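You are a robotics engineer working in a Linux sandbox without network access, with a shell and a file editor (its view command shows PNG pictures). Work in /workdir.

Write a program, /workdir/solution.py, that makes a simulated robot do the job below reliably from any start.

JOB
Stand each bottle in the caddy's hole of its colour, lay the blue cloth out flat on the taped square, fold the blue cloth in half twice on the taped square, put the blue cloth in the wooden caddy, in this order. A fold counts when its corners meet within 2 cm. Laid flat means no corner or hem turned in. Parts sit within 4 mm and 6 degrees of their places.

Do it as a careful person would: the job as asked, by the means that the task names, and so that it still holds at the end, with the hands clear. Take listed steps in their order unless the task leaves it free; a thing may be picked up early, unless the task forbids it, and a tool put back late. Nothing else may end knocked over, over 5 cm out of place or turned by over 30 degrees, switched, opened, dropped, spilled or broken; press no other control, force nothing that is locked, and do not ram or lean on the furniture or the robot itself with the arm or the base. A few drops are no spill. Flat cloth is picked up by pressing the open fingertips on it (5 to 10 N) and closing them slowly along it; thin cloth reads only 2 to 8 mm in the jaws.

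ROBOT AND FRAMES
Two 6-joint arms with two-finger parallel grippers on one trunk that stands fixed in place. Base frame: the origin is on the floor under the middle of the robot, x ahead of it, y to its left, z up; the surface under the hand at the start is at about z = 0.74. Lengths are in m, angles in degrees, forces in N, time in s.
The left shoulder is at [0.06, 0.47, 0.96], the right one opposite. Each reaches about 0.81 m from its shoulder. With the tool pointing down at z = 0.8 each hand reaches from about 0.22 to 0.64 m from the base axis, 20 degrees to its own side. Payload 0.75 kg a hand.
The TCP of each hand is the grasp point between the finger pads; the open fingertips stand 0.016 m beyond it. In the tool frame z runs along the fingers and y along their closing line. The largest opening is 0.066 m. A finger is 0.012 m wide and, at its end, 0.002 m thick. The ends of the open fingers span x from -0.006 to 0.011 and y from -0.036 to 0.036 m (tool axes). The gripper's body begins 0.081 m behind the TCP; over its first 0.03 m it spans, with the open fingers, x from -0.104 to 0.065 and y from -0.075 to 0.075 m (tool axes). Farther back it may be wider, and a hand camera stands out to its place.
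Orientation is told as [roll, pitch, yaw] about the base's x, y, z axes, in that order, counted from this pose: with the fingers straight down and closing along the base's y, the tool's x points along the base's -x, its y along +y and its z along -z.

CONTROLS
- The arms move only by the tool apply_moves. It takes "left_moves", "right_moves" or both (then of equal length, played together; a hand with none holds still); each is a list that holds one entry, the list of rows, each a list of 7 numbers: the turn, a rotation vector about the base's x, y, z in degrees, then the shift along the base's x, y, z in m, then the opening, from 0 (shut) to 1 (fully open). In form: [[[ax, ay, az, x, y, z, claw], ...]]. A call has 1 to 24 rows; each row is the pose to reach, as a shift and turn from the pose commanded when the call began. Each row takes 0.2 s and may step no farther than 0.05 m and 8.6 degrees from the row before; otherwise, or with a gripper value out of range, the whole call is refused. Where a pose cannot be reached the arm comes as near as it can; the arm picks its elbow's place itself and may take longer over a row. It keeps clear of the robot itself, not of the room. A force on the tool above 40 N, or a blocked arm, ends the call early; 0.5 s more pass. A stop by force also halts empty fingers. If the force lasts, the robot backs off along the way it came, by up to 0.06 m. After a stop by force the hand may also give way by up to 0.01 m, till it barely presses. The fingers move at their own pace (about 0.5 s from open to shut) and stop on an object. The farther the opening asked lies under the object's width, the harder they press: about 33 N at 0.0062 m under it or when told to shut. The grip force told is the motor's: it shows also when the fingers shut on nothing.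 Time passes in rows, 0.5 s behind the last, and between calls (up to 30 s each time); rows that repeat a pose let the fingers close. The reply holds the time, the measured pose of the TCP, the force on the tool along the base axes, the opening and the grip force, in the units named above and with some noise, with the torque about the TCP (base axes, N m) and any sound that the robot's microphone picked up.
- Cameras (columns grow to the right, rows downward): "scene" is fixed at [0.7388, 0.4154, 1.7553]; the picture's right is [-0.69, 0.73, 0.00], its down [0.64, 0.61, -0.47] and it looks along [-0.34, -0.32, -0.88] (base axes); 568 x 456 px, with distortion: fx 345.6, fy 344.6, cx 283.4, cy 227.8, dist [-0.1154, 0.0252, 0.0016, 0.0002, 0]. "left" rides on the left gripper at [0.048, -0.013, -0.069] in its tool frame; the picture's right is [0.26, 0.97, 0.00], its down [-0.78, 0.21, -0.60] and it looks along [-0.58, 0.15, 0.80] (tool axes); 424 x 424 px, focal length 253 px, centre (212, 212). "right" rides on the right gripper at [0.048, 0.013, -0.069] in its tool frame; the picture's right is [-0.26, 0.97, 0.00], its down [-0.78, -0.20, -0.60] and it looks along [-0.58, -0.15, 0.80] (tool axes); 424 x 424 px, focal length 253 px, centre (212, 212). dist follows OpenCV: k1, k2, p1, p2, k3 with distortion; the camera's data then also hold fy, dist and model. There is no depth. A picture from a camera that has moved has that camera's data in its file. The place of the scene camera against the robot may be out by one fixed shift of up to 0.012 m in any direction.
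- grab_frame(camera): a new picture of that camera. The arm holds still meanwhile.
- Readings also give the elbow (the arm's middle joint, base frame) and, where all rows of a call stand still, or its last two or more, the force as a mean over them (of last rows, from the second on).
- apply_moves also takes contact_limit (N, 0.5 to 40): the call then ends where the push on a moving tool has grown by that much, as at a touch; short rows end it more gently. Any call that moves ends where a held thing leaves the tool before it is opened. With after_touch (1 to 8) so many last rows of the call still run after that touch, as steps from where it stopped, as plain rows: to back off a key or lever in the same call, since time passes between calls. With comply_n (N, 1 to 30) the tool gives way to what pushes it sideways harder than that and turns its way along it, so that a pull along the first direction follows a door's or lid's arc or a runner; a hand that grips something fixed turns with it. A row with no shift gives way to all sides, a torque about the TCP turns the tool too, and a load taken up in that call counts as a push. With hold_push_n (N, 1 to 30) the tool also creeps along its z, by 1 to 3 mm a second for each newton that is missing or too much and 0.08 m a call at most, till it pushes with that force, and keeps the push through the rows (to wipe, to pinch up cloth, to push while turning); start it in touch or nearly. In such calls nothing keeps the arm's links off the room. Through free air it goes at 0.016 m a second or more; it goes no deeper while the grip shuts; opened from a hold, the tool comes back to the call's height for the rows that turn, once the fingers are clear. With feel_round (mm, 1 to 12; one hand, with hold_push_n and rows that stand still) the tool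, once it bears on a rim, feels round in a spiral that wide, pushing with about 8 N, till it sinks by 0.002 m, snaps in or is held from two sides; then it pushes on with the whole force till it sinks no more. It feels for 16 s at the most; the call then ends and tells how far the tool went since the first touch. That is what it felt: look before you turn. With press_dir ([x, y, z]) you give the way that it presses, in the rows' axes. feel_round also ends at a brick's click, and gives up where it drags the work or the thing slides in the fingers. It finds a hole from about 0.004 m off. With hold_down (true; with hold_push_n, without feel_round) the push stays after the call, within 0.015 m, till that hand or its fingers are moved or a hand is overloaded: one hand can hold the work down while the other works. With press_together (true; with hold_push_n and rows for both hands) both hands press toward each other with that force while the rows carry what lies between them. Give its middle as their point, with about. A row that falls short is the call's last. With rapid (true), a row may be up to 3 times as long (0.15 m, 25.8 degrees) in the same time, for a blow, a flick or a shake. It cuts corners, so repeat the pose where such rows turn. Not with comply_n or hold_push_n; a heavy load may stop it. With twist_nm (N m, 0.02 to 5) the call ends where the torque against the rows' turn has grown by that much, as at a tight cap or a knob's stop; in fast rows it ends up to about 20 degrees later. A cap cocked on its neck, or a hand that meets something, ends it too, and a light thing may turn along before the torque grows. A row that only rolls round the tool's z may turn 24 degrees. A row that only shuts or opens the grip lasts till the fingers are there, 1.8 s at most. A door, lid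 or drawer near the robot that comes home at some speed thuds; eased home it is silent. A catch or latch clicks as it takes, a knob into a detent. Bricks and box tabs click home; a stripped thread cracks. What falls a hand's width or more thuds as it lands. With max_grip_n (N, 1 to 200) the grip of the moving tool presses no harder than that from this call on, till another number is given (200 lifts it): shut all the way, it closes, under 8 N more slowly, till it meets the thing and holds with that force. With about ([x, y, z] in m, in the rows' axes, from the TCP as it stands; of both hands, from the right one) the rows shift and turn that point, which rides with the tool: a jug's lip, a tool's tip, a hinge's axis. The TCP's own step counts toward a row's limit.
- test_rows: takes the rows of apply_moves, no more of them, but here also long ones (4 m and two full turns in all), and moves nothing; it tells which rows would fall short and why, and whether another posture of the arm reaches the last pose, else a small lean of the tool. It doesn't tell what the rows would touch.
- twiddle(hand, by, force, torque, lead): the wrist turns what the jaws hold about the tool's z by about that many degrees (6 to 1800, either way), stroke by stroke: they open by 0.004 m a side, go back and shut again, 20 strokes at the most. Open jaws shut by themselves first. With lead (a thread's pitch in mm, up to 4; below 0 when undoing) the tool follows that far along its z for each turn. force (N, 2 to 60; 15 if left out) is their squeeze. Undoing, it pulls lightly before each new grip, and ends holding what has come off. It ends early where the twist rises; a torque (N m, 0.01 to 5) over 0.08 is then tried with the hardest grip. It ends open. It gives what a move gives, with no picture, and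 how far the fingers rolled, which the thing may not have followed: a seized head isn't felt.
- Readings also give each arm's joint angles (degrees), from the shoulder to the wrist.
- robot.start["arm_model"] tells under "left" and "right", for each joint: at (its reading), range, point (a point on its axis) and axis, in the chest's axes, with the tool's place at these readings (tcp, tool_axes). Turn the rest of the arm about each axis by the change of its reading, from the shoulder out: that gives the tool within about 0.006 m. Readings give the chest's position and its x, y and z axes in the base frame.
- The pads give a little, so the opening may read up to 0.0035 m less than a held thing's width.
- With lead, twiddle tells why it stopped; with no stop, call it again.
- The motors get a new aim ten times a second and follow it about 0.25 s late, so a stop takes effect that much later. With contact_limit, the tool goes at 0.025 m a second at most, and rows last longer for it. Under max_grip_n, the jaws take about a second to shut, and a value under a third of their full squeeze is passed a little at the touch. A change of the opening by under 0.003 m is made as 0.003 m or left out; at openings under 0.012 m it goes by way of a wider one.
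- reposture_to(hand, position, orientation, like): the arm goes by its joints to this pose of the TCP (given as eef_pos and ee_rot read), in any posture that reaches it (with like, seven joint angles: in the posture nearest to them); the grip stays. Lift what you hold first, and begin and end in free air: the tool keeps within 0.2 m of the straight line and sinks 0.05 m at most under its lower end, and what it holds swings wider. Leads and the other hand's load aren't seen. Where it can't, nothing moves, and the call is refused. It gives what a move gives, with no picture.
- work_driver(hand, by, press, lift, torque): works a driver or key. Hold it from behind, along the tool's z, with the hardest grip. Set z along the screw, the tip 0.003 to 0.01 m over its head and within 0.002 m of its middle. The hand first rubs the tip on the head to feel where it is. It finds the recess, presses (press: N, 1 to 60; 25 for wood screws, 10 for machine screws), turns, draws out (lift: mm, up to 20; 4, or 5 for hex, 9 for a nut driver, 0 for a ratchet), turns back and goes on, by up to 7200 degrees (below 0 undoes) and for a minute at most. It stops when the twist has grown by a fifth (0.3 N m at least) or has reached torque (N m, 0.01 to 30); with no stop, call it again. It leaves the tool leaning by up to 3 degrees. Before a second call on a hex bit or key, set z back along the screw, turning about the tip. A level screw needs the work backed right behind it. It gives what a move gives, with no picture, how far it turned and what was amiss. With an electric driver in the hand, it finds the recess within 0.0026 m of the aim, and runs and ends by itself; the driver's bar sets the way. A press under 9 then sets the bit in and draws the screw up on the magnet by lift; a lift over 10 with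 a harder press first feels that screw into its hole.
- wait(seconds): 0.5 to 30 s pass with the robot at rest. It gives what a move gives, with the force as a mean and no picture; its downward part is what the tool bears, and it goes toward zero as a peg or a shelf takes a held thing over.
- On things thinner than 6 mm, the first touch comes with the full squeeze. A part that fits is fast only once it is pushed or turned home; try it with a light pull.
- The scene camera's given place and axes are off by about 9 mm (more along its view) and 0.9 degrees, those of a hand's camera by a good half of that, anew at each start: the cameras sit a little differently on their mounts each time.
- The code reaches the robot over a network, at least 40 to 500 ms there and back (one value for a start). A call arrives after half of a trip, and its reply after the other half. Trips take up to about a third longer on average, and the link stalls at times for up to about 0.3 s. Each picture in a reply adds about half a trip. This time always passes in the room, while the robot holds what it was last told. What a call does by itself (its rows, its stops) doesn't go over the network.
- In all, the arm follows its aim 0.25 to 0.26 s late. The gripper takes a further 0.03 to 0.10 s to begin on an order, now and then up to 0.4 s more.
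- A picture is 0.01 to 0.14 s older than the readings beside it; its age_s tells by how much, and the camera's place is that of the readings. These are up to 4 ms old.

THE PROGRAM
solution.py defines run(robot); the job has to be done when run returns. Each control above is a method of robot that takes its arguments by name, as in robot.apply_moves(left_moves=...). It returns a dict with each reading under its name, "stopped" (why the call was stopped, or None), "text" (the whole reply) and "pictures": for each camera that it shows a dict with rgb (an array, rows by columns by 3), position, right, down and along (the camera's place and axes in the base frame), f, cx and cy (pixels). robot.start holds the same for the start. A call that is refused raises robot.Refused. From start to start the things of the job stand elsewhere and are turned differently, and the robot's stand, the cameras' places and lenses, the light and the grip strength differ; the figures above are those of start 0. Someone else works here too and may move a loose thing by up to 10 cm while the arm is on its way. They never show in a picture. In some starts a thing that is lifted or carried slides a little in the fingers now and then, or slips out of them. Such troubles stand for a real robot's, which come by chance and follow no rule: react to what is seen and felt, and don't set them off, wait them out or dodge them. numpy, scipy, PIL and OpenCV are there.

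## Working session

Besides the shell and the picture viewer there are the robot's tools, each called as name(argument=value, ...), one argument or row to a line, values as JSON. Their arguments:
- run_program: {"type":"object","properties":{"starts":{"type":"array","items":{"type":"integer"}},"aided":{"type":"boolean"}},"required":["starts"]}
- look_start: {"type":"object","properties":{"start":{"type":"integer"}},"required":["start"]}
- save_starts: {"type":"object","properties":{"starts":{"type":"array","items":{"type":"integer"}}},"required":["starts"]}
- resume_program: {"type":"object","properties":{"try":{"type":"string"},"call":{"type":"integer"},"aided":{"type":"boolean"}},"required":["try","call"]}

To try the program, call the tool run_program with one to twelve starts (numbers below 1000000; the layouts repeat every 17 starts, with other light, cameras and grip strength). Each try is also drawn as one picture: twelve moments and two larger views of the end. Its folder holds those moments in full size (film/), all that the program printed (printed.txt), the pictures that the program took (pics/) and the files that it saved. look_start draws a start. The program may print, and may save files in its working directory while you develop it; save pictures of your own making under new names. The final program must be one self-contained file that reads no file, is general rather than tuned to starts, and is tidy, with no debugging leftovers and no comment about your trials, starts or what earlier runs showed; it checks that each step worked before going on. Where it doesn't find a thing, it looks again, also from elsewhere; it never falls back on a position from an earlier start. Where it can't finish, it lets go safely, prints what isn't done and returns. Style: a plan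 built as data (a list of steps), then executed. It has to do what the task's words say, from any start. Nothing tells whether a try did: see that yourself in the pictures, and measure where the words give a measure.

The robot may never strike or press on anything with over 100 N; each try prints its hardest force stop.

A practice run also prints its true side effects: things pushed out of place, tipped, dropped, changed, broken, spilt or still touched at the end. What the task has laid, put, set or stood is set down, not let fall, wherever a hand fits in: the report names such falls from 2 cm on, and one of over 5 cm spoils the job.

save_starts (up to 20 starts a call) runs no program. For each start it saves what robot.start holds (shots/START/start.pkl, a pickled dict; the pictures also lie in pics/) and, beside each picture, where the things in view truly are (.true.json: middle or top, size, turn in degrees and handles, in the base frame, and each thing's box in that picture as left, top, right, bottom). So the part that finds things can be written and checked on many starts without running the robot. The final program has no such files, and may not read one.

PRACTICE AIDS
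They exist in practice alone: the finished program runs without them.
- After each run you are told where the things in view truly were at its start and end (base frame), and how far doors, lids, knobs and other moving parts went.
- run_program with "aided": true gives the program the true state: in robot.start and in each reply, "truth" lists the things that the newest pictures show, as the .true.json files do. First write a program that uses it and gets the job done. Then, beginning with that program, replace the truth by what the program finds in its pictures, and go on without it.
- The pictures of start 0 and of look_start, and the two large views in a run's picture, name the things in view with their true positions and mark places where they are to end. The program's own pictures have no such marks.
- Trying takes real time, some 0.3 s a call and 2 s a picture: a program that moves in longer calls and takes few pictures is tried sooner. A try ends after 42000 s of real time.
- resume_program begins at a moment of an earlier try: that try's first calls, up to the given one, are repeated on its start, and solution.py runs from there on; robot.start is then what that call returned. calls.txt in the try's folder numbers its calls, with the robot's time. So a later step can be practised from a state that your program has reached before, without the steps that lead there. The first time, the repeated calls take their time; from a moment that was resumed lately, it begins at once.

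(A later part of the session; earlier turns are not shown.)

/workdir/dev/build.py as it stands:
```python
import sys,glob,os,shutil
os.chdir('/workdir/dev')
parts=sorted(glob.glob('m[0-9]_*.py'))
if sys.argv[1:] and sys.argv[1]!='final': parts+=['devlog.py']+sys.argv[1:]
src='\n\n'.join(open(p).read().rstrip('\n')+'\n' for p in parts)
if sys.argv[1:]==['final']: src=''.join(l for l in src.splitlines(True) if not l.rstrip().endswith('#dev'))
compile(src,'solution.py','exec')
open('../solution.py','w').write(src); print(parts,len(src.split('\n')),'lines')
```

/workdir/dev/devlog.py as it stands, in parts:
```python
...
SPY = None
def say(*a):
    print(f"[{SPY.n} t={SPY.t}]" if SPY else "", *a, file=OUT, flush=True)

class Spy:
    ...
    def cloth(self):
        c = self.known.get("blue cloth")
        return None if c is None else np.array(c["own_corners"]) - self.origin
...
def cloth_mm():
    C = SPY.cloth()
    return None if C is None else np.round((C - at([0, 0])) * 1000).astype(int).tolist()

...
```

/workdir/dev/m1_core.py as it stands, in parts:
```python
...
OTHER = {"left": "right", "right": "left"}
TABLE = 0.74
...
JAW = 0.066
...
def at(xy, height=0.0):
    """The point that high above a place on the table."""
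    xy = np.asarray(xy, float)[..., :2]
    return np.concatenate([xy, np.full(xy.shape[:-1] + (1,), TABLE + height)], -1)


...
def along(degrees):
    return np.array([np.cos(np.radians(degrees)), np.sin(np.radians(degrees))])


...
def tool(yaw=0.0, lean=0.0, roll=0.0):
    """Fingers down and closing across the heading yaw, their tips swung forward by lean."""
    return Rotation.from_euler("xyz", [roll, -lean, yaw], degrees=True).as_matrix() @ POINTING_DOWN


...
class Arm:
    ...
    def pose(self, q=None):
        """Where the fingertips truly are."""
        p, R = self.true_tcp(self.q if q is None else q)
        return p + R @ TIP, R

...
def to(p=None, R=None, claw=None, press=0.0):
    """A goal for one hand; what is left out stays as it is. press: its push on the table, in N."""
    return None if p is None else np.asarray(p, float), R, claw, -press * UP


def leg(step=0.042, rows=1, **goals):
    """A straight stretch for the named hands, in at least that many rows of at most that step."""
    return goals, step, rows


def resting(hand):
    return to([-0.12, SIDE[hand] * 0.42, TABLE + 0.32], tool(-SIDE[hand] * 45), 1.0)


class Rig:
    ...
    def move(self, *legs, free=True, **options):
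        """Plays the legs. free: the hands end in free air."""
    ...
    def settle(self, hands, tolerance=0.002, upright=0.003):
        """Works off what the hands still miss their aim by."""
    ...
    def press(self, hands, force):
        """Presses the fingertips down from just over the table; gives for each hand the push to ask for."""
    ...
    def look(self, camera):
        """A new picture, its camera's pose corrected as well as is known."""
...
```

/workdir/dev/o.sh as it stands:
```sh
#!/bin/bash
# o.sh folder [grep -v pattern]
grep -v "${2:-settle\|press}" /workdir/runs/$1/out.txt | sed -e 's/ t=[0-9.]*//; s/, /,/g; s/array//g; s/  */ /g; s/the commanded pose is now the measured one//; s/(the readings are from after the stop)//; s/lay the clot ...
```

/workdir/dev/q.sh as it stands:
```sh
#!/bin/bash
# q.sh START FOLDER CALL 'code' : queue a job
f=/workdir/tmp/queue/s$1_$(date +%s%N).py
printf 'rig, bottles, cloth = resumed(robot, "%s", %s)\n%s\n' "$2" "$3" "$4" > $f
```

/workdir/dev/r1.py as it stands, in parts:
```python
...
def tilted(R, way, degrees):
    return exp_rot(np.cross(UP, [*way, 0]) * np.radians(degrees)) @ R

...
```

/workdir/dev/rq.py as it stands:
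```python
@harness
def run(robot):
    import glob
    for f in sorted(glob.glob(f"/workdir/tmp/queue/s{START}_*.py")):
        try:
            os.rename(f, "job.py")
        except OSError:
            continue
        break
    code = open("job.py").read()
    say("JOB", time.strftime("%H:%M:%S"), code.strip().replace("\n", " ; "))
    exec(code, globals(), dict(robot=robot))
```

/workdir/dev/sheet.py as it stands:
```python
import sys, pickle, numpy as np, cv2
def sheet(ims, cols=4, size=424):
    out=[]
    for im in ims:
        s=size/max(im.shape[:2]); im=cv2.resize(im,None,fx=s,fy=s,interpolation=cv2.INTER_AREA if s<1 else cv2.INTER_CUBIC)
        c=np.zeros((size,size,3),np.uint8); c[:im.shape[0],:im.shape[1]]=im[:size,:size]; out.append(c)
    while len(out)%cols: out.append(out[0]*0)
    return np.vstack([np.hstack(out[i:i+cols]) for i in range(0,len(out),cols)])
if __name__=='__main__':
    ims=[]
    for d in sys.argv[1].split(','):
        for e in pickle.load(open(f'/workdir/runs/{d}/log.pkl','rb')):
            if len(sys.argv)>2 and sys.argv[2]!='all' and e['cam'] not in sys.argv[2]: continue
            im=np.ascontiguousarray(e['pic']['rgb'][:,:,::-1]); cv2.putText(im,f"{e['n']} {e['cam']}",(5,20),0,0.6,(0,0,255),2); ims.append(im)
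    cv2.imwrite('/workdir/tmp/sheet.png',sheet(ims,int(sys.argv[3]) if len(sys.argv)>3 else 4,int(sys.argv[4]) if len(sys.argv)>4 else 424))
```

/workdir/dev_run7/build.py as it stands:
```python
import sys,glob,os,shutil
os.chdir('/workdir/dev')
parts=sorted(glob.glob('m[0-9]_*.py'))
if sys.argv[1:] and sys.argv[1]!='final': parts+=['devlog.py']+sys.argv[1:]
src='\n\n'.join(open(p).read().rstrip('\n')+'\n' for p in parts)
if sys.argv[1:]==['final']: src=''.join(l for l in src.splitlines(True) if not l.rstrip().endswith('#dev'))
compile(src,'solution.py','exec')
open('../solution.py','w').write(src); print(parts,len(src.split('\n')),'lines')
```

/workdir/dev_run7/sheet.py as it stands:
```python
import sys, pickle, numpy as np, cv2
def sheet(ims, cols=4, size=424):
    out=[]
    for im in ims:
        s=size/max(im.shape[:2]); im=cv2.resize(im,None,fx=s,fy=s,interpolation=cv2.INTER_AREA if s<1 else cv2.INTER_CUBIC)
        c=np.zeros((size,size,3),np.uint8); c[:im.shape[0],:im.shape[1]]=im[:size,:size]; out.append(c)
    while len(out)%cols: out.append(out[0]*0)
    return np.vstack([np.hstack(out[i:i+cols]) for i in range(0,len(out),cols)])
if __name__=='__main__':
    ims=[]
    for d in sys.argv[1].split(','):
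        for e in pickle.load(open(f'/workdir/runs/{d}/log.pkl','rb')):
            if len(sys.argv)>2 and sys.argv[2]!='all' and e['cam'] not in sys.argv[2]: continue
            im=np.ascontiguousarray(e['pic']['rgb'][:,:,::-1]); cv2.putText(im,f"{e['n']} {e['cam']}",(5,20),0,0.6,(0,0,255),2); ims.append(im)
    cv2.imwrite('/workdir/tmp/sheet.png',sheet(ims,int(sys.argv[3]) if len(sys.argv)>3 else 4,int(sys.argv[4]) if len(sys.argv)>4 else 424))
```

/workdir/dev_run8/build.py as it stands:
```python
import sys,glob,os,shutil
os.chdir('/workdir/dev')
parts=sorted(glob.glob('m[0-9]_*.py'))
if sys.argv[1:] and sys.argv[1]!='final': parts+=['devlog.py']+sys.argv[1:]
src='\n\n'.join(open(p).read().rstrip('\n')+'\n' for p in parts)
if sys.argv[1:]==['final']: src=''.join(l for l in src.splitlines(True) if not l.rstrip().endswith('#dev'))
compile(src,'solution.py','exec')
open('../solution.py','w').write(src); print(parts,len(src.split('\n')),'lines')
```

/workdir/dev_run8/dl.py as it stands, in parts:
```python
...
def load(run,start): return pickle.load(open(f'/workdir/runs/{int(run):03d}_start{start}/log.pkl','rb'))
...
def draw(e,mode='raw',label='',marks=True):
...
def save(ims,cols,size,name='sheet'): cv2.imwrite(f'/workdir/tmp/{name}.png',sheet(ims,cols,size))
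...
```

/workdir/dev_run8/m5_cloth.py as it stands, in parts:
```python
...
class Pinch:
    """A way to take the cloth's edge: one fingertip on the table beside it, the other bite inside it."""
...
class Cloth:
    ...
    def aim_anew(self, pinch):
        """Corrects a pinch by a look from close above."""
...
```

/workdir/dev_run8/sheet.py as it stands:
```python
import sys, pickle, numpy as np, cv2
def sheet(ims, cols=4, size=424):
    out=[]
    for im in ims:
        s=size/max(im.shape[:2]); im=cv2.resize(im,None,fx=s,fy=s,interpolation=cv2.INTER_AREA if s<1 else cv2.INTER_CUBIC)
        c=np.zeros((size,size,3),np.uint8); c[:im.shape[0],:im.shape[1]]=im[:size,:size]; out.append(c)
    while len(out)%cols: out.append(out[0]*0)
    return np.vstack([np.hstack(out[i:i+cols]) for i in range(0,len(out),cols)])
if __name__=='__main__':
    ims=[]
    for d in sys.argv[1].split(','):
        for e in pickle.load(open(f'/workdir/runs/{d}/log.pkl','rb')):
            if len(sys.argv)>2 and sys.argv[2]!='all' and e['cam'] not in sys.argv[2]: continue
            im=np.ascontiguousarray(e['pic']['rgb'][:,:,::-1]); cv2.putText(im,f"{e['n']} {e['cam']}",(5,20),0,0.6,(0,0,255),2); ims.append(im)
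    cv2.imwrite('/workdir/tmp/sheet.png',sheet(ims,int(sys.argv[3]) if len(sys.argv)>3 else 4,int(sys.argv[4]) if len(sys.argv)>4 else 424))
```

resume_program(
  try="009_start12",
  call=216,
  aided=true,
)

```text
start 12: the program ran to its end; ended at 332 s after 35 calls; force stops 0; side effects: none; picture: runs/011_start12/film.png
truly, at the start (base frame, m): white squeeze bottle middle [0.323, -0.564, 0.794], turned -179.0 degrees; violet squeeze bottle middle [0.273, -0.246, 0.794], turned -94.0 degrees; teal squeeze bottle middle [0.274, -0.399, 0.794], turned -169.0 degrees; black squeeze bottle middle [0.286, -0.313, 0.794], turned 179.0 degrees; blue cloth middle [0.593, 0.301, 0.752], its own corners [[0.635, 0.321, 0.741], [0.625, 0.212, 0.741], [0.561, 0.204, 0.746], [0.503, 0.41, 0.741]], 47% lying open; taped square top [0.432, 0.0, 0.74], turned -90.0 degrees; wooden caddy top [0.475, -0.35, 0.745], turned -90.0 degrees; wooden caddy middle [0.447, -0.35, 0.756], turned -90.0 degrees; yellow t-shirt middle [0.367, 0.338, 0.762], its own corners (two of the hem, then the upper outer ends) [[0.344, 0.389, 0.743], [0.373, 0.334, 0.742], [0.305, 0.306, 0.741], [0.482, 0.382, 0.741]], the middle of its top edge [0.402, 0.293, 0.742], 22% lying open; folded yellow t-shirt middle [0.755, -0.113, 0.771], turned -89.0 degrees; folded yellow t-shirt middle [0.753, -0.11, 0.75], turned -91.0 degrees
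truly, at the end (base frame, m): white squeeze bottle middle [0.363, -0.266, 0.799], turned -106.0 degrees; violet squeeze bottle middle [0.363, -0.323, 0.799], turned -64.0 degrees; teal squeeze bottle middle [0.364, -0.379, 0.799], turned -140.0 degrees; black squeeze bottle middle [0.364, -0.434, 0.799], turned -178.0 degrees; blue cloth middle [0.434, -0.06, 0.748], its own corners [[0.49, -0.131, 0.741], [0.486, -0.006, 0.779], [0.491, -0.132, 0.749], [0.491, -0.125, 0.747]], 27% lying open; taped square top [0.432, 0.0, 0.74], turned -90.0 degrees; wooden caddy top [0.475, -0.35, 0.745], turned -90.0 degrees; yellow t-shirt middle [0.367, 0.338, 0.762], its own corners (two of the hem, then the upper outer ends) [[0.344, 0.389, 0.743], [0.373, 0.334, 0.742], [0.305, 0.306, 0.741], [0.482, 0.382, 0.741]], the middle of its top edge [0.402, 0.293, 0.742], 22% lying open; wooden caddy middle [0.447, -0.35, 0.756], turned -90.0 degrees
```

resume_program(
  try="009_start12",
  call=216,
  aided=true,
)

```text
start 12: the program ran to its end; ended at 332 s after 34 calls; force stops 0; side effects: none; picture: runs/012_start12/film.png
truly, at the start (base frame, m): white squeeze bottle middle [0.323, -0.564, 0.794], turned -179.0 degrees; violet squeeze bottle middle [0.273, -0.246, 0.794], turned -94.0 degrees; teal squeeze bottle middle [0.274, -0.399, 0.794], turned -169.0 degrees; black squeeze bottle middle [0.286, -0.313, 0.794], turned 179.0 degrees; blue cloth middle [0.593, 0.301, 0.752], its own corners [[0.635, 0.321, 0.741], [0.625, 0.212, 0.741], [0.561, 0.204, 0.746], [0.503, 0.41, 0.741]], 47% lying open; taped square top [0.432, 0.0, 0.74], turned -90.0 degrees; wooden caddy top [0.475, -0.35, 0.745], turned -90.0 degrees; wooden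 caddy middle [0.447, -0.35, 0.756], turned -90.0 degrees; yellow t-shirt middle [0.367, 0.338, 0.762], its own corners (two of the hem, then the upper outer ends) [[0.344, 0.389, 0.743], [0.373, 0.334, 0.742], [0.305, 0.306, 0.741], [0.482, 0.382, 0.741]], the middle of its top edge [0.402, 0.293, 0.742], 22% lying open; folded yellow t-shirt middle [0.755, -0.113, 0.771], turned -89.0 degrees; folded yellow t-shirt middle [0.753, -0.11, 0.75], turned -91.0 degrees
truly, at the end (base frame, m): white squeeze bottle middle [0.363, -0.266, 0.799], turned -106.0 degrees; violet squeeze bottle middle [0.363, -0.323, 0.799], turned -64.0 degrees; teal squeeze bottle middle [0.364, -0.379, 0.799], turned -140.0 degrees; black squeeze bottle middle [0.364, -0.434, 0.799], turned -178.0 degrees; blue cloth middle [0.438, -0.073, 0.746], its own corners [[0.487, -0.131, 0.741], [0.545, -0.077, 0.745], [0.458, -0.183, 0.748], [0.486, -0.126, 0.75]], 35% lying open; taped square top [0.432, 0.0, 0.74], turned -90.0 degrees; wooden caddy top [0.475, -0.35, 0.745], turned -90.0 degrees; yellow t-shirt middle [0.367, 0.338, 0.762], its own corners (two of the hem, then the upper outer ends) [[0.344, 0.389, 0.743], [0.373, 0.334, 0.742], [0.305, 0.306, 0.741], [0.482, 0.382, 0.741]], the middle of its top edge [0.402, 0.293, 0.742], 22% lying open; wooden caddy middle [0.447, -0.35, 0.756], turned -90.0 degrees; canvas post middle [0.342, 0.506, 0.766], turned 180.0 degrees; canvas post middle [0.392, 0.506, 0.766], turned 180.0 degrees
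```

```bash
cd /workdir; for r in 011 012; do dev/o.sh ${r}_start12 | cut -c1-200; done; grep -h calibrated runs/008_start*/out.txt
```

```text
[0] JOB 04:47:44 rig,bottles,cloth = resumed(robot,"008_start12",176) ; fold2e(cloth); cloth.outline(); say(spread_of())
[4] SURVEY open 0.52 [[57,-140,1],[58,135,1],[66,134,1],[56,-136,9]] area 0.49 [[129,277],-3,[8,6,10,12]]
[4] FOLD 2 [0.0161 0.1388] [ 0.002 -0.1374]
[7] edge shift left [np.float64(-2.0816681711721685e-17)]
[13] down left p [0.0159 0.1278 0.7416] miss mm [ 0.2 -1.5 0.2] deg 0.4 F [-2.9 2.3 10.9] op 0.0325
[14] shut left off [ 0.2 -1.5] slid out -13.3 F [-4.7 6. 12.1] 0.0022
[15] shut [[55,-127,1],[56,102,1],[56,116,1],[55,-120,9]]
[17] hold left op 1.9 corners at [240,52,55,232]
[19] arc [[55,-127,1],[38,61,23],[55,-90,48],[55,-119,9]]
[23] near [[60,-130,1],[45,12,43],[55,-128,8],[59,-124,8]]
[27] set left p [ 0.0029 -0.1137 0.7507] miss mm [-0.2 1.7 -1.3] deg 20.3 F [-2.6 7.3 2.5] op 0.0019
[27] set [[58,-131,1],[54,-6,38],[58,-132,8],[58,-125,7]] [130,7,8,130,123,7]
[30] off [[58,-131,1],[54,-6,39],[59,-132,9],[59,-125,7]] [131,8,9,130,123,7]
[35] SURVEY open 0.27 [[58,-131,1],[54,-6,39],[59,-132,9],[59,-125,7]] area 0.25 [[134,163],0,[16,13,5,33]]
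[35] [131,8,9,130,123,7]
[35] real seconds 276
[0] JOB 04:53:09 rig,bottles,cloth = resumed(robot,"008_start12",176) ; fold2e(cloth,bite=0.018,tilt=35); cloth.outline(); say(spread_of())
[4] SURVEY open 0.52 [[57,-140,1],[58,135,1],[66,134,1],[56,-136,9]] area 0.49 [[129,276],-3,[7,6,10,12]]
[4] FOLD 2 [0.0165 0.1385] [ 0.0022 -0.1375]
[7] edge shift left [np.float64(-2.0816681711721685e-17)]
[11] down left p [0.0183 0.132 0.7417] miss mm [ 2. -1. 0.3] deg 0.4 F [-6.6 4.6 12.4] op 0.0248
[12] shut left off [ 2. -1.] slid out -9.8 F [-5.5 6.6 11.2] 0.0019
[13] shut [[55,-131,1],[54,112,1],[64,105,1],[55,-125,9]]
[15] hold left op 1.9 corners at [252,47,49,246]
[17] arc [[55,-131,1],[94,35,1],[55,-75,57],[55,-125,9]]
[21] near [[55,-131,1],[108,-75,5],[60,-112,84],[55,-126,9]]
[25] ['left hand out of reach,approached as far as the arm can: row 1 (row 1: joint 2 at its end (1 is at the shoulder); short by 0.006 m and 2.0 degrees)']
[26] set left p [ 0.0084 -0.1239 0.8269] miss mm [ 5.5 -0.4 74.9] deg 62.8 F [ 2.2 -8. 0.3] op 0.0019
[26] set [[55,-131,1],[111,-75,5],[58,-111,67],[54,-126,10]] [79,69,10,89,77,59]
[29] off [[55,-131,1],[113,-77,5],[26,-183,8],[54,-126,10]] [79,60,10,137,77,64]
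[34] SURVEY open 0.35 [[55,-131,1],[113,-77,5],[26,-183,8],[54,-126,10]] area 0.32 [[180,185],27,[33,52,22,42]]
[34] [79,60,10,137,77,64]
[34] real seconds 252
[12 t=9.5] calibrated [(3, np.True_), (3, np.True_)] [-0.4314  0.0059  0.    ]
[12 t=14.0] calibrated [(3, np.True_), (3, np.True_)] [-0.4334 -0.0019  0.    ]
[12 t=9.9] calibrated [(3, np.True_), (3, np.True_)] [-0.4284  0.0021  0.    ]
[12 t=11.2] calibrated [(3, np.True_), (3, np.True_)] [-0.4249  0.0023  0.    ]
[12 t=12.8] calibrated [(3, np.True_), (3, np.True_)] [-0.4336  0.001   0.    ]
[12 t=10.2] calibrated [(3, np.True_), (3, np.True_)] [-0.4276  0.0027  0.    ]
[12 t=10.6] calibrated [(3, np.True_), (3, np.True_)] [-0.4261  0.0056  0.    ]
[12 t=10.3] calibrated [(3, np.True_), (3, np.True_)] [-0.4319 -0.0006  0.    ]
[12 t=12.3] calibrated [(3, np.True_), (3, np.True_)] [-0.4275 -0.0029  0.    ]
[12 t=9.4] calibrated [(3, np.True_), (3, np.True_)] [-0.4391  0.0008  0.    ]
[12 t=12.3] calibrated [(3, np.True_), (3, np.True_)] [-0.4218 -0.0027  0.    ]
[12 t=14.8] calibrated [(3, np.True_), (3, np.True_)] [-0.4325  0.0024  0.    ]
```

```bash
cd /workdir; python3 dev/dl.py 11 12 all 5 400
```

```text
(no output)
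```

View /workdir/tmp/sheet.png

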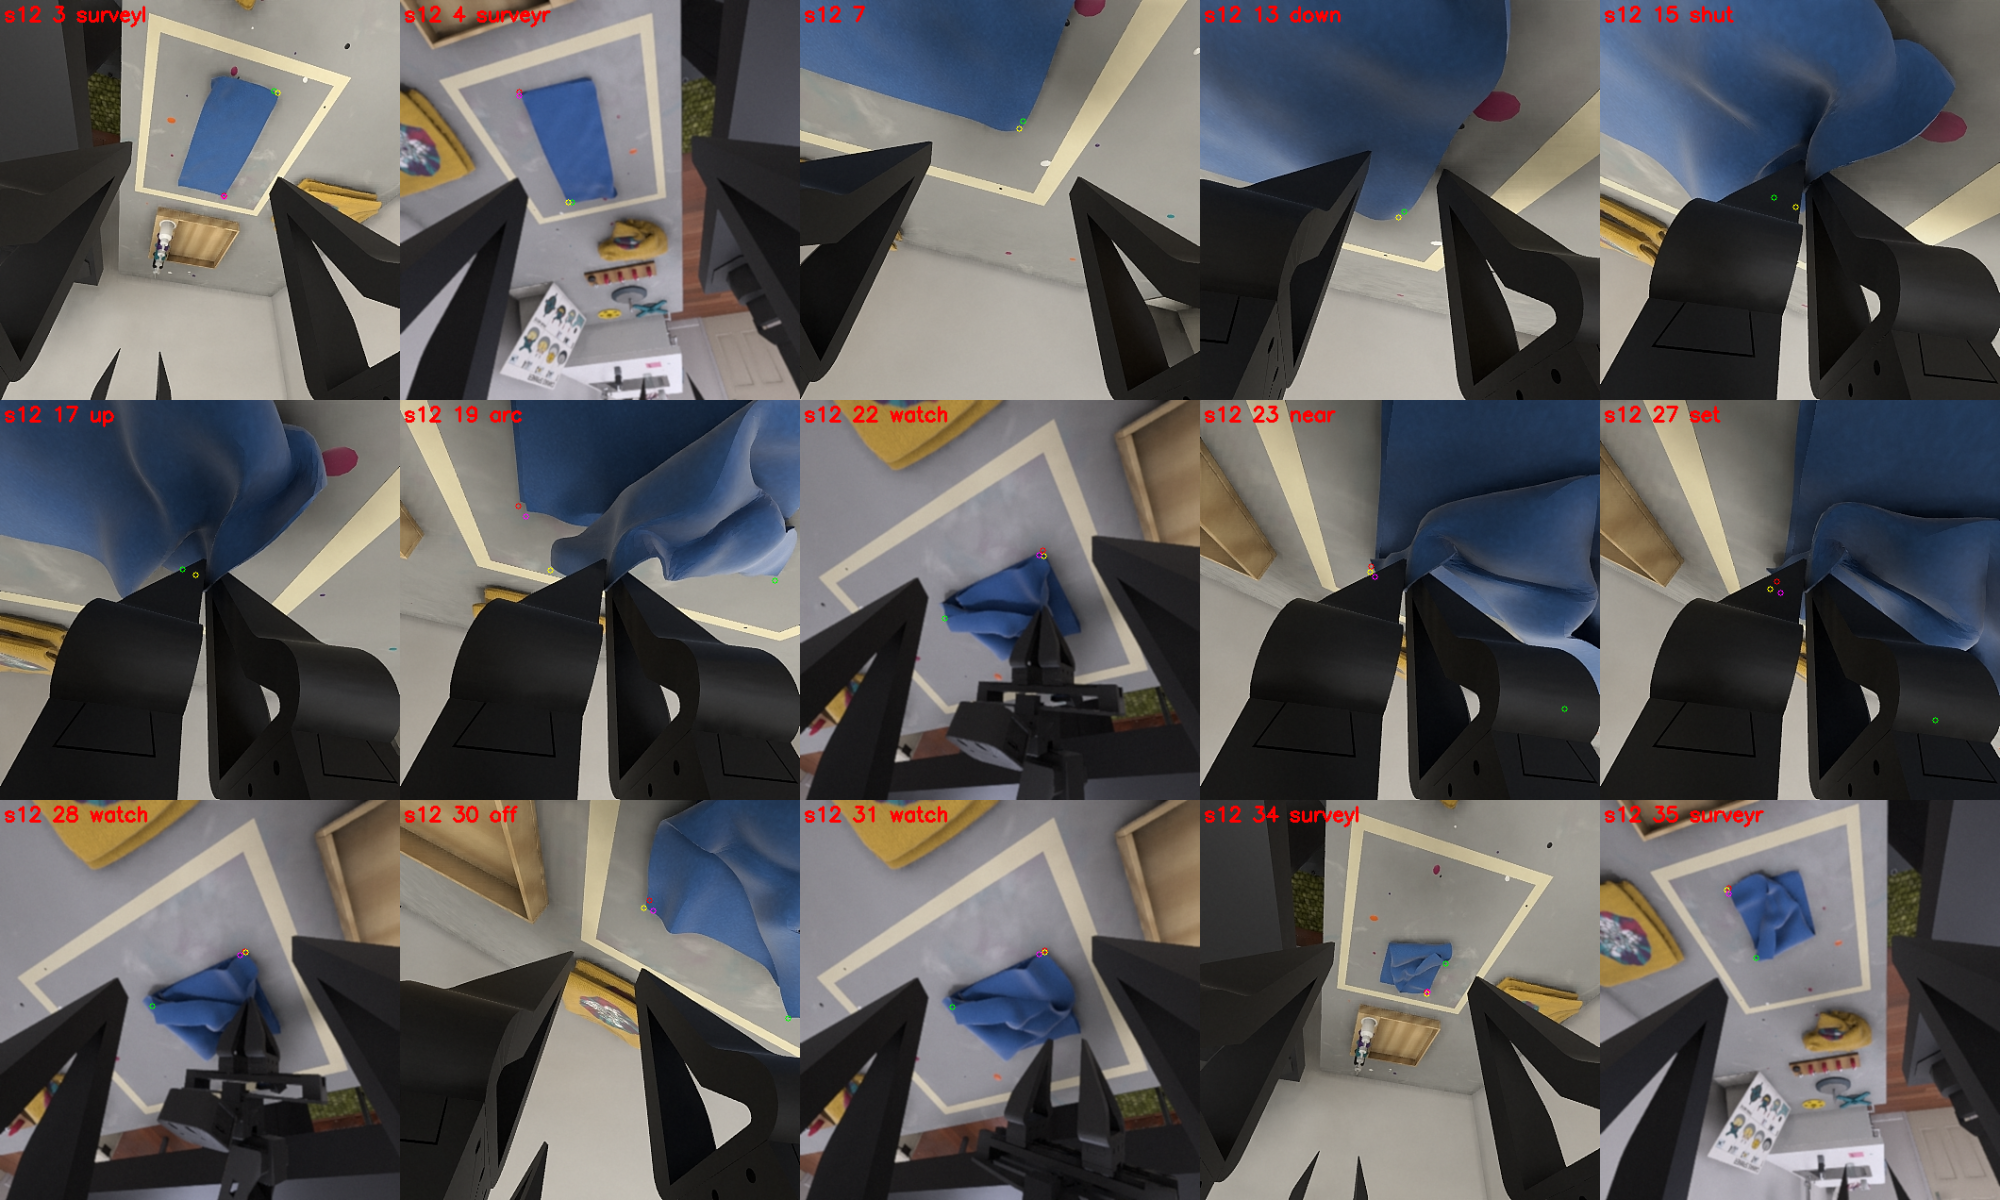

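```bash
cd /workdir/dev; cat > t40.py <<'EOF'
from dl import *
# t40.py run:start:n,n ... cols size  -> raw pictures
ims=[]
for a in sys.argv[1:-2]:
    r,s,ns=a.split(':'); L=load(r,s)
    for n in ns.split(','):
        for e in L:
            if str(e['n'])==n or e['tag']==n:
                im=draw(e,'raw',f'{r}/{s}'); ims.append(cv2.resize(im,None,fx=2,fy=2,interpolation=cv2.INTER_CUBIC))
save(ims,int(sys.argv[-2]),int(sys.argv[-1]))
EOF
python3 t40.py 11:12:15,17,19 12:12:13,15,17 3 660
```

```text
(no output)
```

View /workdir/tmp/sheet.png

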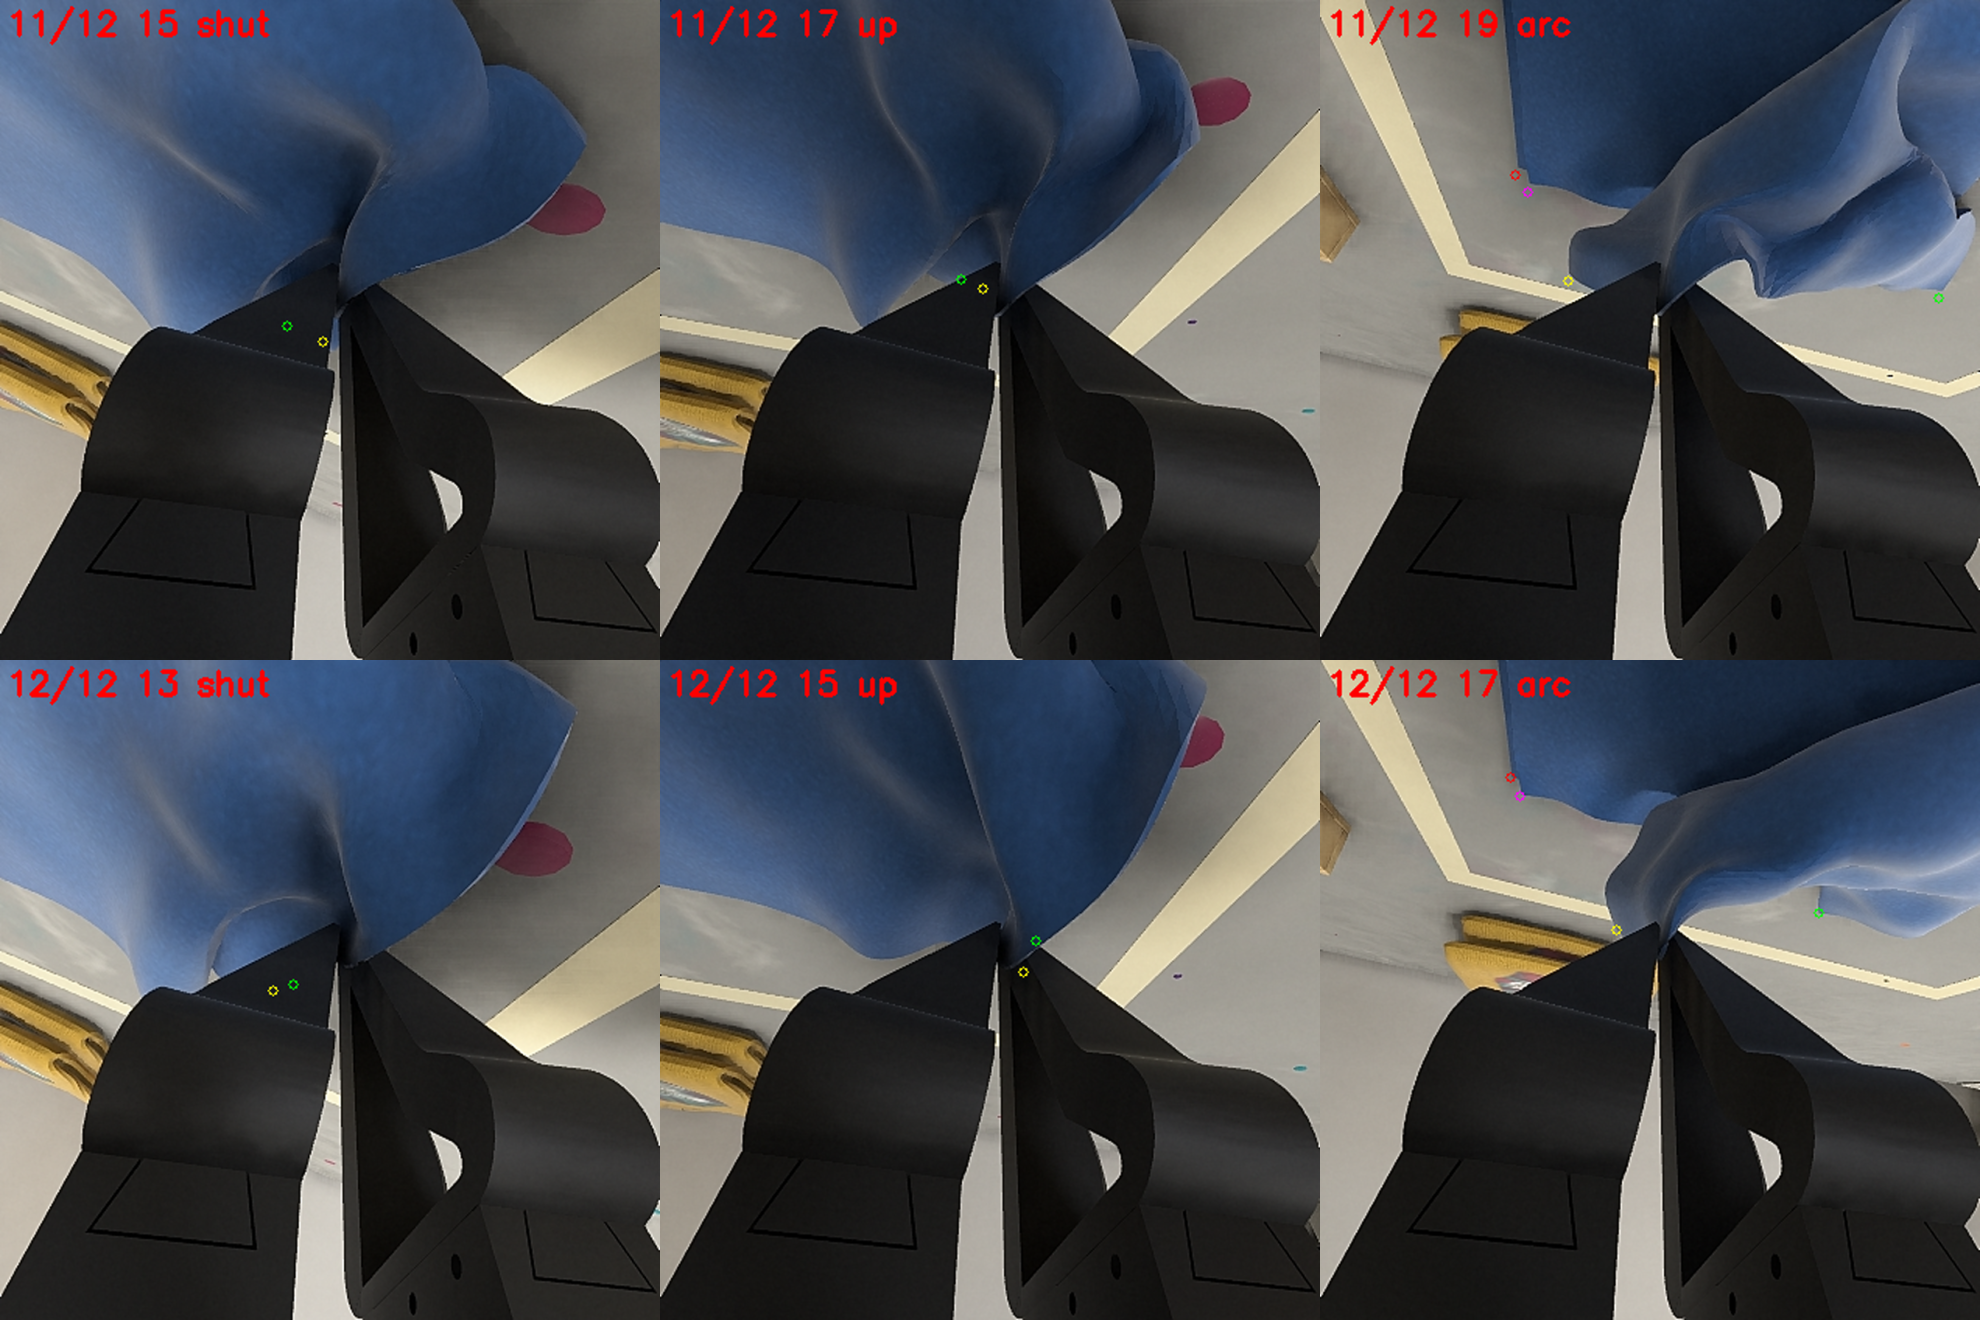

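```bash
cd /workdir; for s in 12 13 14 15 16 17 18 20 21 22 23; do dev/o.sh 008_start$s | awk -v s=$s '/FOLD 2|STOW/{p=9} p>0{ if ($0 ~ /FOLD 2|STOW|shut|hold|corners \[/) print s, $0; p--}' | cut -c1-170; done | head -70
```

```text
12 [221] FOLD 2
12 [230] shut left lean 0 off [-0.8 1.5] slid out -0.2 F [ 0.8 -0.9 6.9]
12 [232] hold left op 1.5 corners at [263,46,69,259]
12 [234] corners [[-117,-97,1],[-127,70,1],[-117,-55,53],[-129,-90,7]]
12 [237] corners [[-118,-99,1],[-115,49,1],[-121,-91,5],[-130,-92,7]]
12 [381] FOLD 2
12 [389] shut left lean 0 off [ 1.1 -1.2] slid out -0.6 F [-1.7 3.7 13.5]
12 [391] hold left op 2.8 corners at [68,63,247,247]
12 [393] corners [[-135,-48,64],[-129,-37,61],[-144,-111,1],[-136,-116,4]]
12 [396] corners [[-139,-114,10],[-130,-97,24],[-144,-112,1],[-135,-119,1]]
12 [398] corners [[-141,-113,6],[-135,-105,19],[-144,-112,1],[-136,-119,1]]
12 [401] STOW spine
12 [409] shut right lean 0 off [ 0.5 -0.4] slid out 1.5 F [-1.9 -3.3 13.3]
12 [411] hold right op 3.1 corners at [127,108,129,129]
12 [415] corners [[-25,-431,78],[-16,-442,101],[-28,-408,74],[-24,-416,77]]
12 [417] corners [[-26,-419,11],[-19,-400,21],[-32,-413,6],[-21,-419,6]]
13 [402] FOLD 2
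13 [410] shut left lean 0 off [0.5 2.4] slid out 0.9 F [-4.8 6.4 14.1]
13 [412] hold left op 2.7 corners at [56,263,270,63]
13 [414] corners [[-136,-35,65],[-152,-95,2],[-150,-103,2],[-139,-24,59]]
13 [417] corners [[-147,-86,4],[-151,-98,2],[-149,-106,2],[-146,-78,12]]
13 [419] corners [[-147,-86,4],[-151,-98,2],[-149,-106,2],[-148,-78,11]]
13 [422] STOW open
13 [431] shut right lean 0 off [1.8 0.4] slid out -1.7 F [-2.2 -4. 14.5]
13 [433] hold right op 3.4 corners at [68,67,70,67]
13 [436] corners [[0,-301,177],[63,-277,161],[86,-272,33],[-7,-293,172]]
13 [438] corners [[-16,-394,6],[34,-365,6],[90,-273,16],[-21,-386,14]]
16 [440] FOLD 2
16 [448] shut left lean 0 off [-1.1 1.1] slid out 1.8 F [ 1. -0.1 12.8]
16 [450] hold left op 2.6 corners at [236,218,68,54]
16 [452] corners [[-126,-92,1],[-124,-74,10],[-128,-51,66],[-140,51,1]]
16 [458] corners [[-133,-103,1],[-130,-84,12],[-132,-88,19],[-126,37,1]]
16 [460] corners [[-133,-103,1],[-130,-83,12],[-134,-87,15],[-126,37,1]]
22 [270] FOLD 2
22 [279] shut left lean 0 off [-0.3 0.1] slid out -0.6 F [ 1.2 -1.2 10.3]
22 [281] hold left op 1.4 corners at [14,249,255,46]
22 [283] corners [[-61,-60,85],[-43,-130,7],[-87,-139,5],[-123,-40,31]]
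22 [288] corners [[-54,-111,25],[-43,-133,6],[-87,-142,1],[-118,-74,17]]
22 [290] corners [[-55,-128,21],[-44,-134,5],[-87,-142,2],[-118,-74,15]]
22 [298] STOW open
22 [306] shut right lean 0 off [-0.9 -1.2] slid out 1.7 F [ 0.8 -1.5 15. ]
22 [308] hold right op 2.9 corners at [26,19,47,87]
22 [311] corners [[13,-271,183],[38,-261,217],[-7,-236,77],[1,-209,109]]
22 [313] corners [[5,-385,7],[35,-394,40],[-26,-361,7],[6,-289,10]]
23 [251] FOLD 2
23 [260] shut left lean 0 off [ 0.2 -0.6] slid out -0.4 F [-1.9 3.7 16.2]
23 [262] hold left op 2.0 corners at [239,234,30,8]
23 [264] corners [[-145,-98,17],[-162,-88,1],[-156,108,1],[-136,-38,25]]
23 [267] corners [[-153,-121,16],[-171,-111,1],[-173,61,1],[-151,-80,8]]
23 [269] corners [[-153,-121,17],[-171,-111,1],[-172,70,1],[-151,-79,12]]
```

```bash
cd /workdir/dev; cat > r2.py <<'EOF'
def ptest(self, hand, where, bite=0.024, margin=0.008, thick=0.0015, force=7.0, follow=1.0, rows=7, lean=16, share=0.55, bias=0.0, back=True):
    """where: 'L' or 'R' side of the halved cloth of 009"""
    rig, arm = self.rig, self.arms[hand]
    E = dict(L=(np.array([0.0161, 0.1388]), along(87)), R=(np.array([0.002, -0.1374]), along(267)))
    edge, outward = E[where]
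    C = SPY.cloth()
    ids = [1, 2] if where == "L" else [0, 3]
    sense = 1 if where == "L" else -1
    p = Pinch(arm, edge, outward, bite, sense, lean, 2)
    p.opening = bite + margin
    R = lambda w: tilted(tool(p.yaw, lean), outward, min(12, np.degrees(np.arctan2(thick, max(w, 0.008)))))
    p.R = R(p.opening)
    say("PTEST", where, dict(bite=bite, margin=margin, thick=thick, force=force, follow=follow, rows=rows, lean=lean, bias=bias))
    rig.move(leg(**{hand: to(at(p.place, 0.07), p.R, 1.0), OTHER[hand]: resting(OTHER[hand])}), leg(**{hand: to()}))
    self.aim_anew(p)
    goal = lambda h: {hand: to(at(p.place, 0.0014 + h), p.R, p.opening / JAW)}
    rig.move(leg(0.03, **goal(0.025)), leg(0.01, **goal(0.012)))
    rig.settle([hand], 0.002)
    rig.move(leg(0.006, **goal(0.0)), free=False)
    push = rig.press([hand], force)[hand]
    p.start = arm.pose()[0][:2]
    rig.look(hand, "down"); say("   down", np.round((p.start - p.place) * 1000, 1), arm.force, cloth_mm())
    def goal(w):
        g = to(at(p.place - follow * outward * (p.opening - w) / 2, 0.0014), R(w), w / JAW, push)
        return {hand: (*g[:3], g[3] - bias * np.r_[outward, 0])}
    legs = [leg(**goal(w)) for w in np.linspace(p.opening, 0, rows + 1)[1:]]
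    for legs in (legs, legs[-1:], legs[-1:]):
        with suppress(Stopped):
            rig.move(*legs, leg(rows=2, **{hand: to(press=push)}), free=False, max_grip_n=200)
            break
    p.grip = arm.pose()[0][:2]
    rig.look(hand, "shut"); say("   shut slid out", round((p.grip - p.start) @ outward * 1000, 1), "F", arm.force, arm.opening, cloth_mm())
    rig.move(leg(0.02, **{hand: to(at(p.grip - 0.01 * outward, 0.03), tool(p.yaw, lean))}), leg(0.03, **{hand: to(at(p.grip - 0.04 * outward, 0.09))}))
    rig.look(hand, "up"); C = SPY.cloth()
    say("   RESULT op", round(arm.opening * 1000, 1), "z", np.round((C[ids, 2] - TABLE) * 1000), "dist", np.round(np.linalg.norm(C[ids] - arm.pose()[0], axis=1) * 1000))
    if back:
        rig.move(leg(0.03, **{hand: to(at(p.grip, 0.015))}), leg(rows=2, **{hand: to(claw=0.4)}), leg(**{hand: to(at(p.grip, 0.1))}))
    return p
EOF
./q.sh 12 008_start12 176 'ptest(cloth,"left","L",thick=0.0015,force=10); ptest(cloth,"right","R",thick=0.0,force=10,back=False)'
./q.sh 12 008_start12 176 'ptest(cloth,"left","L",bite=0.034,thick=0.0018,force=10); ptest(cloth,"right","R",bite=0.016,thick=0.0012,force=10,back=False)'
python3 build.py r1.py r2.py rq.py
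```

```text
['m1_core.py', 'm2_see_bottles.py', 'm3_see_cloth.py', 'm4_bottles.py', 'm5_cloth.py', 'm6_plan.py', 'devlog.py', 'r1.py', 'r2.py', 'rq.py'] 2131 lines
```

resume_program(
  try="009_start12",
  call=216,
  aided=true,
)

```text
start 12: the program ran to its end; ended at 316 s after 22 calls; force stops 0; side effects: kit towel is still touched; picture: runs/013_start12/film.png
truly, at the start (base frame, m): white squeeze bottle middle [0.323, -0.564, 0.794], turned -179.0 degrees; violet squeeze bottle middle [0.273, -0.246, 0.794], turned -94.0 degrees; teal squeeze bottle middle [0.274, -0.399, 0.794], turned -169.0 degrees; black squeeze bottle middle [0.286, -0.313, 0.794], turned 179.0 degrees; blue cloth middle [0.593, 0.301, 0.752], its own corners [[0.635, 0.321, 0.741], [0.625, 0.212, 0.741], [0.561, 0.204, 0.746], [0.503, 0.41, 0.741]], 47% lying open; taped square top [0.432, 0.0, 0.74], turned -90.0 degrees; wooden caddy top [0.475, -0.35, 0.745], turned -90.0 degrees; wooden caddy middle [0.447, -0.35, 0.756], turned -90.0 degrees; yellow t-shirt middle [0.367, 0.338, 0.762], its own corners (two of the hem, then the upper outer ends) [[0.344, 0.389, 0.743], [0.373, 0.334, 0.742], [0.305, 0.306, 0.741], [0.482, 0.382, 0.741]], the middle of its top edge [0.402, 0.293, 0.742], 22% lying open; folded yellow t-shirt middle [0.755, -0.113, 0.771], turned -89.0 degrees; folded yellow t-shirt middle [0.753, -0.11, 0.75], turned -91.0 degrees
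truly, at the end (base frame, m): white squeeze bottle middle [0.363, -0.266, 0.799], turned -106.0 degrees; violet squeeze bottle middle [0.363, -0.323, 0.799], turned -64.0 degrees; teal squeeze bottle middle [0.364, -0.379, 0.799], turned -140.0 degrees; black squeeze bottle middle [0.364, -0.434, 0.799], turned -178.0 degrees; blue cloth middle [0.435, 0.008, 0.754], its own corners [[0.486, -0.137, 0.741], [0.492, 0.138, 0.741], [0.492, 0.135, 0.743], [0.481, -0.094, 0.827]], 47% lying open; taped square top [0.432, 0.0, 0.74], turned -90.0 degrees; wooden caddy top [0.475, -0.35, 0.745], turned -90.0 degrees; wooden caddy middle [0.447, -0.35, 0.756], turned -90.0 degrees; folded yellow t-shirt middle [0.753, -0.11, 0.75], turned -91.0 degrees; folded yellow t-shirt middle [0.755, -0.113, 0.771], turned -89.0 degrees; canvas post middle [0.342, 0.506, 0.766], turned 180.0 degrees; yellow t-shirt middle [0.367, 0.338, 0.762], its own corners (two of the hem, then the upper outer ends) [[0.344, 0.389, 0.743], [0.373, 0.334, 0.742], [0.305, 0.306, 0.741], [0.482, 0.382, 0.741]], the middle of its top edge [0.402, 0.293, 0.742], 22% lying open; canvas post middle [0.392, 0.506, 0.766], turned 180.0 degrees; steel ball middle [0.342, 0.554, 0.76], turned 180.0 degrees; canvas post middle [0.442, 0.506, 0.766], turned 180.0 degrees; steel ball middle [0.392, 0.554, 0.76], turned 180.0 degrees
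```

resume_program(
  try="009_start12",
  call=216,
  aided=true,
)

```text
start 12: the program ran to its end; ended at 319 s after 24 calls; force stops 0; side effects: kit towel is still touched; picture: runs/014_start12/film.png
truly, at the start (base frame, m): white squeeze bottle middle [0.323, -0.564, 0.794], turned -179.0 degrees; violet squeeze bottle middle [0.273, -0.246, 0.794], turned -94.0 degrees; teal squeeze bottle middle [0.274, -0.399, 0.794], turned -169.0 degrees; black squeeze bottle middle [0.286, -0.313, 0.794], turned 179.0 degrees; blue cloth middle [0.593, 0.301, 0.752], its own corners [[0.635, 0.321, 0.741], [0.625, 0.212, 0.741], [0.561, 0.204, 0.746], [0.503, 0.41, 0.741]], 47% lying open; taped square top [0.432, 0.0, 0.74], turned -90.0 degrees; wooden caddy top [0.475, -0.35, 0.745], turned -90.0 degrees; wooden caddy middle [0.447, -0.35, 0.756], turned -90.0 degrees; yellow t-shirt middle [0.367, 0.338, 0.762], its own corners (two of the hem, then the upper outer ends) [[0.344, 0.389, 0.743], [0.373, 0.334, 0.742], [0.305, 0.306, 0.741], [0.482, 0.382, 0.741]], the middle of its top edge [0.402, 0.293, 0.742], 22% lying open; folded yellow t-shirt middle [0.755, -0.113, 0.771], turned -89.0 degrees; folded yellow t-shirt middle [0.753, -0.11, 0.75], turned -91.0 degrees
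truly, at the end (base frame, m): white squeeze bottle middle [0.363, -0.266, 0.799], turned -106.0 degrees; violet squeeze bottle middle [0.363, -0.323, 0.799], turned -64.0 degrees; teal squeeze bottle middle [0.364, -0.379, 0.799], turned -140.0 degrees; black squeeze bottle middle [0.364, -0.434, 0.799], turned -178.0 degrees; blue cloth middle [0.442, 0.007, 0.752], its own corners [[0.493, -0.137, 0.741], [0.506, 0.136, 0.741], [0.502, 0.132, 0.743], [0.477, -0.103, 0.817]], 49% lying open; taped square top [0.432, 0.0, 0.74], turned -90.0 degrees; wooden caddy top [0.475, -0.35, 0.745], turned -90.0 degrees; wooden caddy middle [0.447, -0.35, 0.756], turned -90.0 degrees; folded yellow t-shirt middle [0.753, -0.11, 0.75], turned -91.0 degrees; folded yellow t-shirt middle [0.755, -0.113, 0.771], turned -89.0 degrees; canvas post middle [0.342, 0.506, 0.766], turned 180.0 degrees; yellow t-shirt middle [0.367, 0.338, 0.762], its own corners (two of the hem, then the upper outer ends) [[0.344, 0.389, 0.743], [0.373, 0.334, 0.742], [0.305, 0.306, 0.741], [0.482, 0.382, 0.741]], the middle of its top edge [0.402, 0.293, 0.742], 22% lying open; canvas post middle [0.392, 0.506, 0.766], turned 180.0 degrees; steel ball middle [0.342, 0.554, 0.76], turned 180.0 degrees; canvas post middle [0.442, 0.506, 0.766], turned 180.0 degrees; steel ball middle [0.392, 0.554, 0.76], turned 180.0 degrees
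```

```bash
cd /workdir; for r in 013 014; do dev/o.sh ${r}_start12 | cut -c1-200; done; cd dev; python3 t40.py 13:12:down,shut,up 14:12:down,shut,up 6 330
```

```text
[0] JOB 05:02:27 rig,bottles,cloth = resumed(robot,"008_start12",176) ; ptest(cloth,"left","L",thick=0.0015,force=10); ptest(cloth,"right","R",thick=0.0,force=10,back=False)
[1] PTEST L {'bite': 0.024,'margin': 0.008,'thick': 0.0015,'force': 10,'follow': 1.0,'rows': 7,'lean': 16,'bias': 0.0}
[3] edge shift left [np.float64(-2.0816681711721685e-17)]
[7] down [ 2.2 -1.1] [-1.8 1.6 12.8] [[57,-140,1],[59,134,1],[68,132,1],[56,-136,9]]
[9] shut slid out -12.0 F [-3. 7.1 14.8] 0.0015 [[56,-136,1],[57,111,1],[54,117,30],[55,-131,9]]
[11] RESULT op 1.5 z [ 1. 65.] dist [108. 54.]
[12] PTEST R {'bite': 0.024,'margin': 0.008,'thick': 0.0,'force': 10,'follow': 1.0,'rows': 7,'lean': 16,'bias': 0.0}
[14] edge shift right [np.float64(-0.005000000000000025)]
[18] down [1.9 0.5] [-5.3 -3. 15.8] [[57,-134,1],[60,140,1],[59,137,3],[57,-129,9]]
[20] shut slid out -11.3 F [-3.6 -8. 15.8] 0.0081 [[57,-135,1],[60,137,1],[59,135,3],[53,-129,9]]
[22] RESULT op 1.9 z [ 1. 86.] dist [114. 48.]
[22] real seconds 166
[0] JOB 05:06:04 rig,bottles,cloth = resumed(robot,"008_start12",176) ; ptest(cloth,"left","L",bite=0.034,thick=0.0018,force=10); ptest(cloth,"right","R",bite=0.016,thick=0.0012,force=10,back=False)
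[1] PTEST L {'bite': 0.034,'margin': 0.008,'thick': 0.0018,'force': 10,'follow': 1.0,'rows': 7,'lean': 16,'bias': 0.0}
[3] edge shift left [np.float64(-2.0816681711721685e-17)]
[7] down [-0.5 -1.1] [-0.7 0.1 13.7] [[57,-140,1],[58,135,1],[67,132,1],[56,-136,9]]
[9] shut slid out -17.7 F [-4.2 8.1 14.5] 0.004 [[58,-134,1],[43,123,16],[57,124,21],[57,-129,9]]
[11] RESULT op 4.0 z [98. 99.] dist [37. 51.]
[12] PTEST R {'bite': 0.016,'margin': 0.008,'thick': 0.0012,'force': 10,'follow': 1.0,'rows': 7,'lean': 16,'bias': 0.0}
[14] edge shift right [np.float64(-0.006000000000000026)]
[20] down [1.8 2.7] [-2.8 -2.5 12.2] [[58,-134,1],[74,138,1],[70,134,3],[57,-130,9]]
[22] shut slid out -7.4 F [-4.9 -8. 14.9] 0.0047 [[57,-137,1],[74,136,1],[70,132,3],[52,-133,7]]
[24] RESULT op 1.5 z [ 1. 77.] dist [114. 46.]
[24] real seconds 152
```

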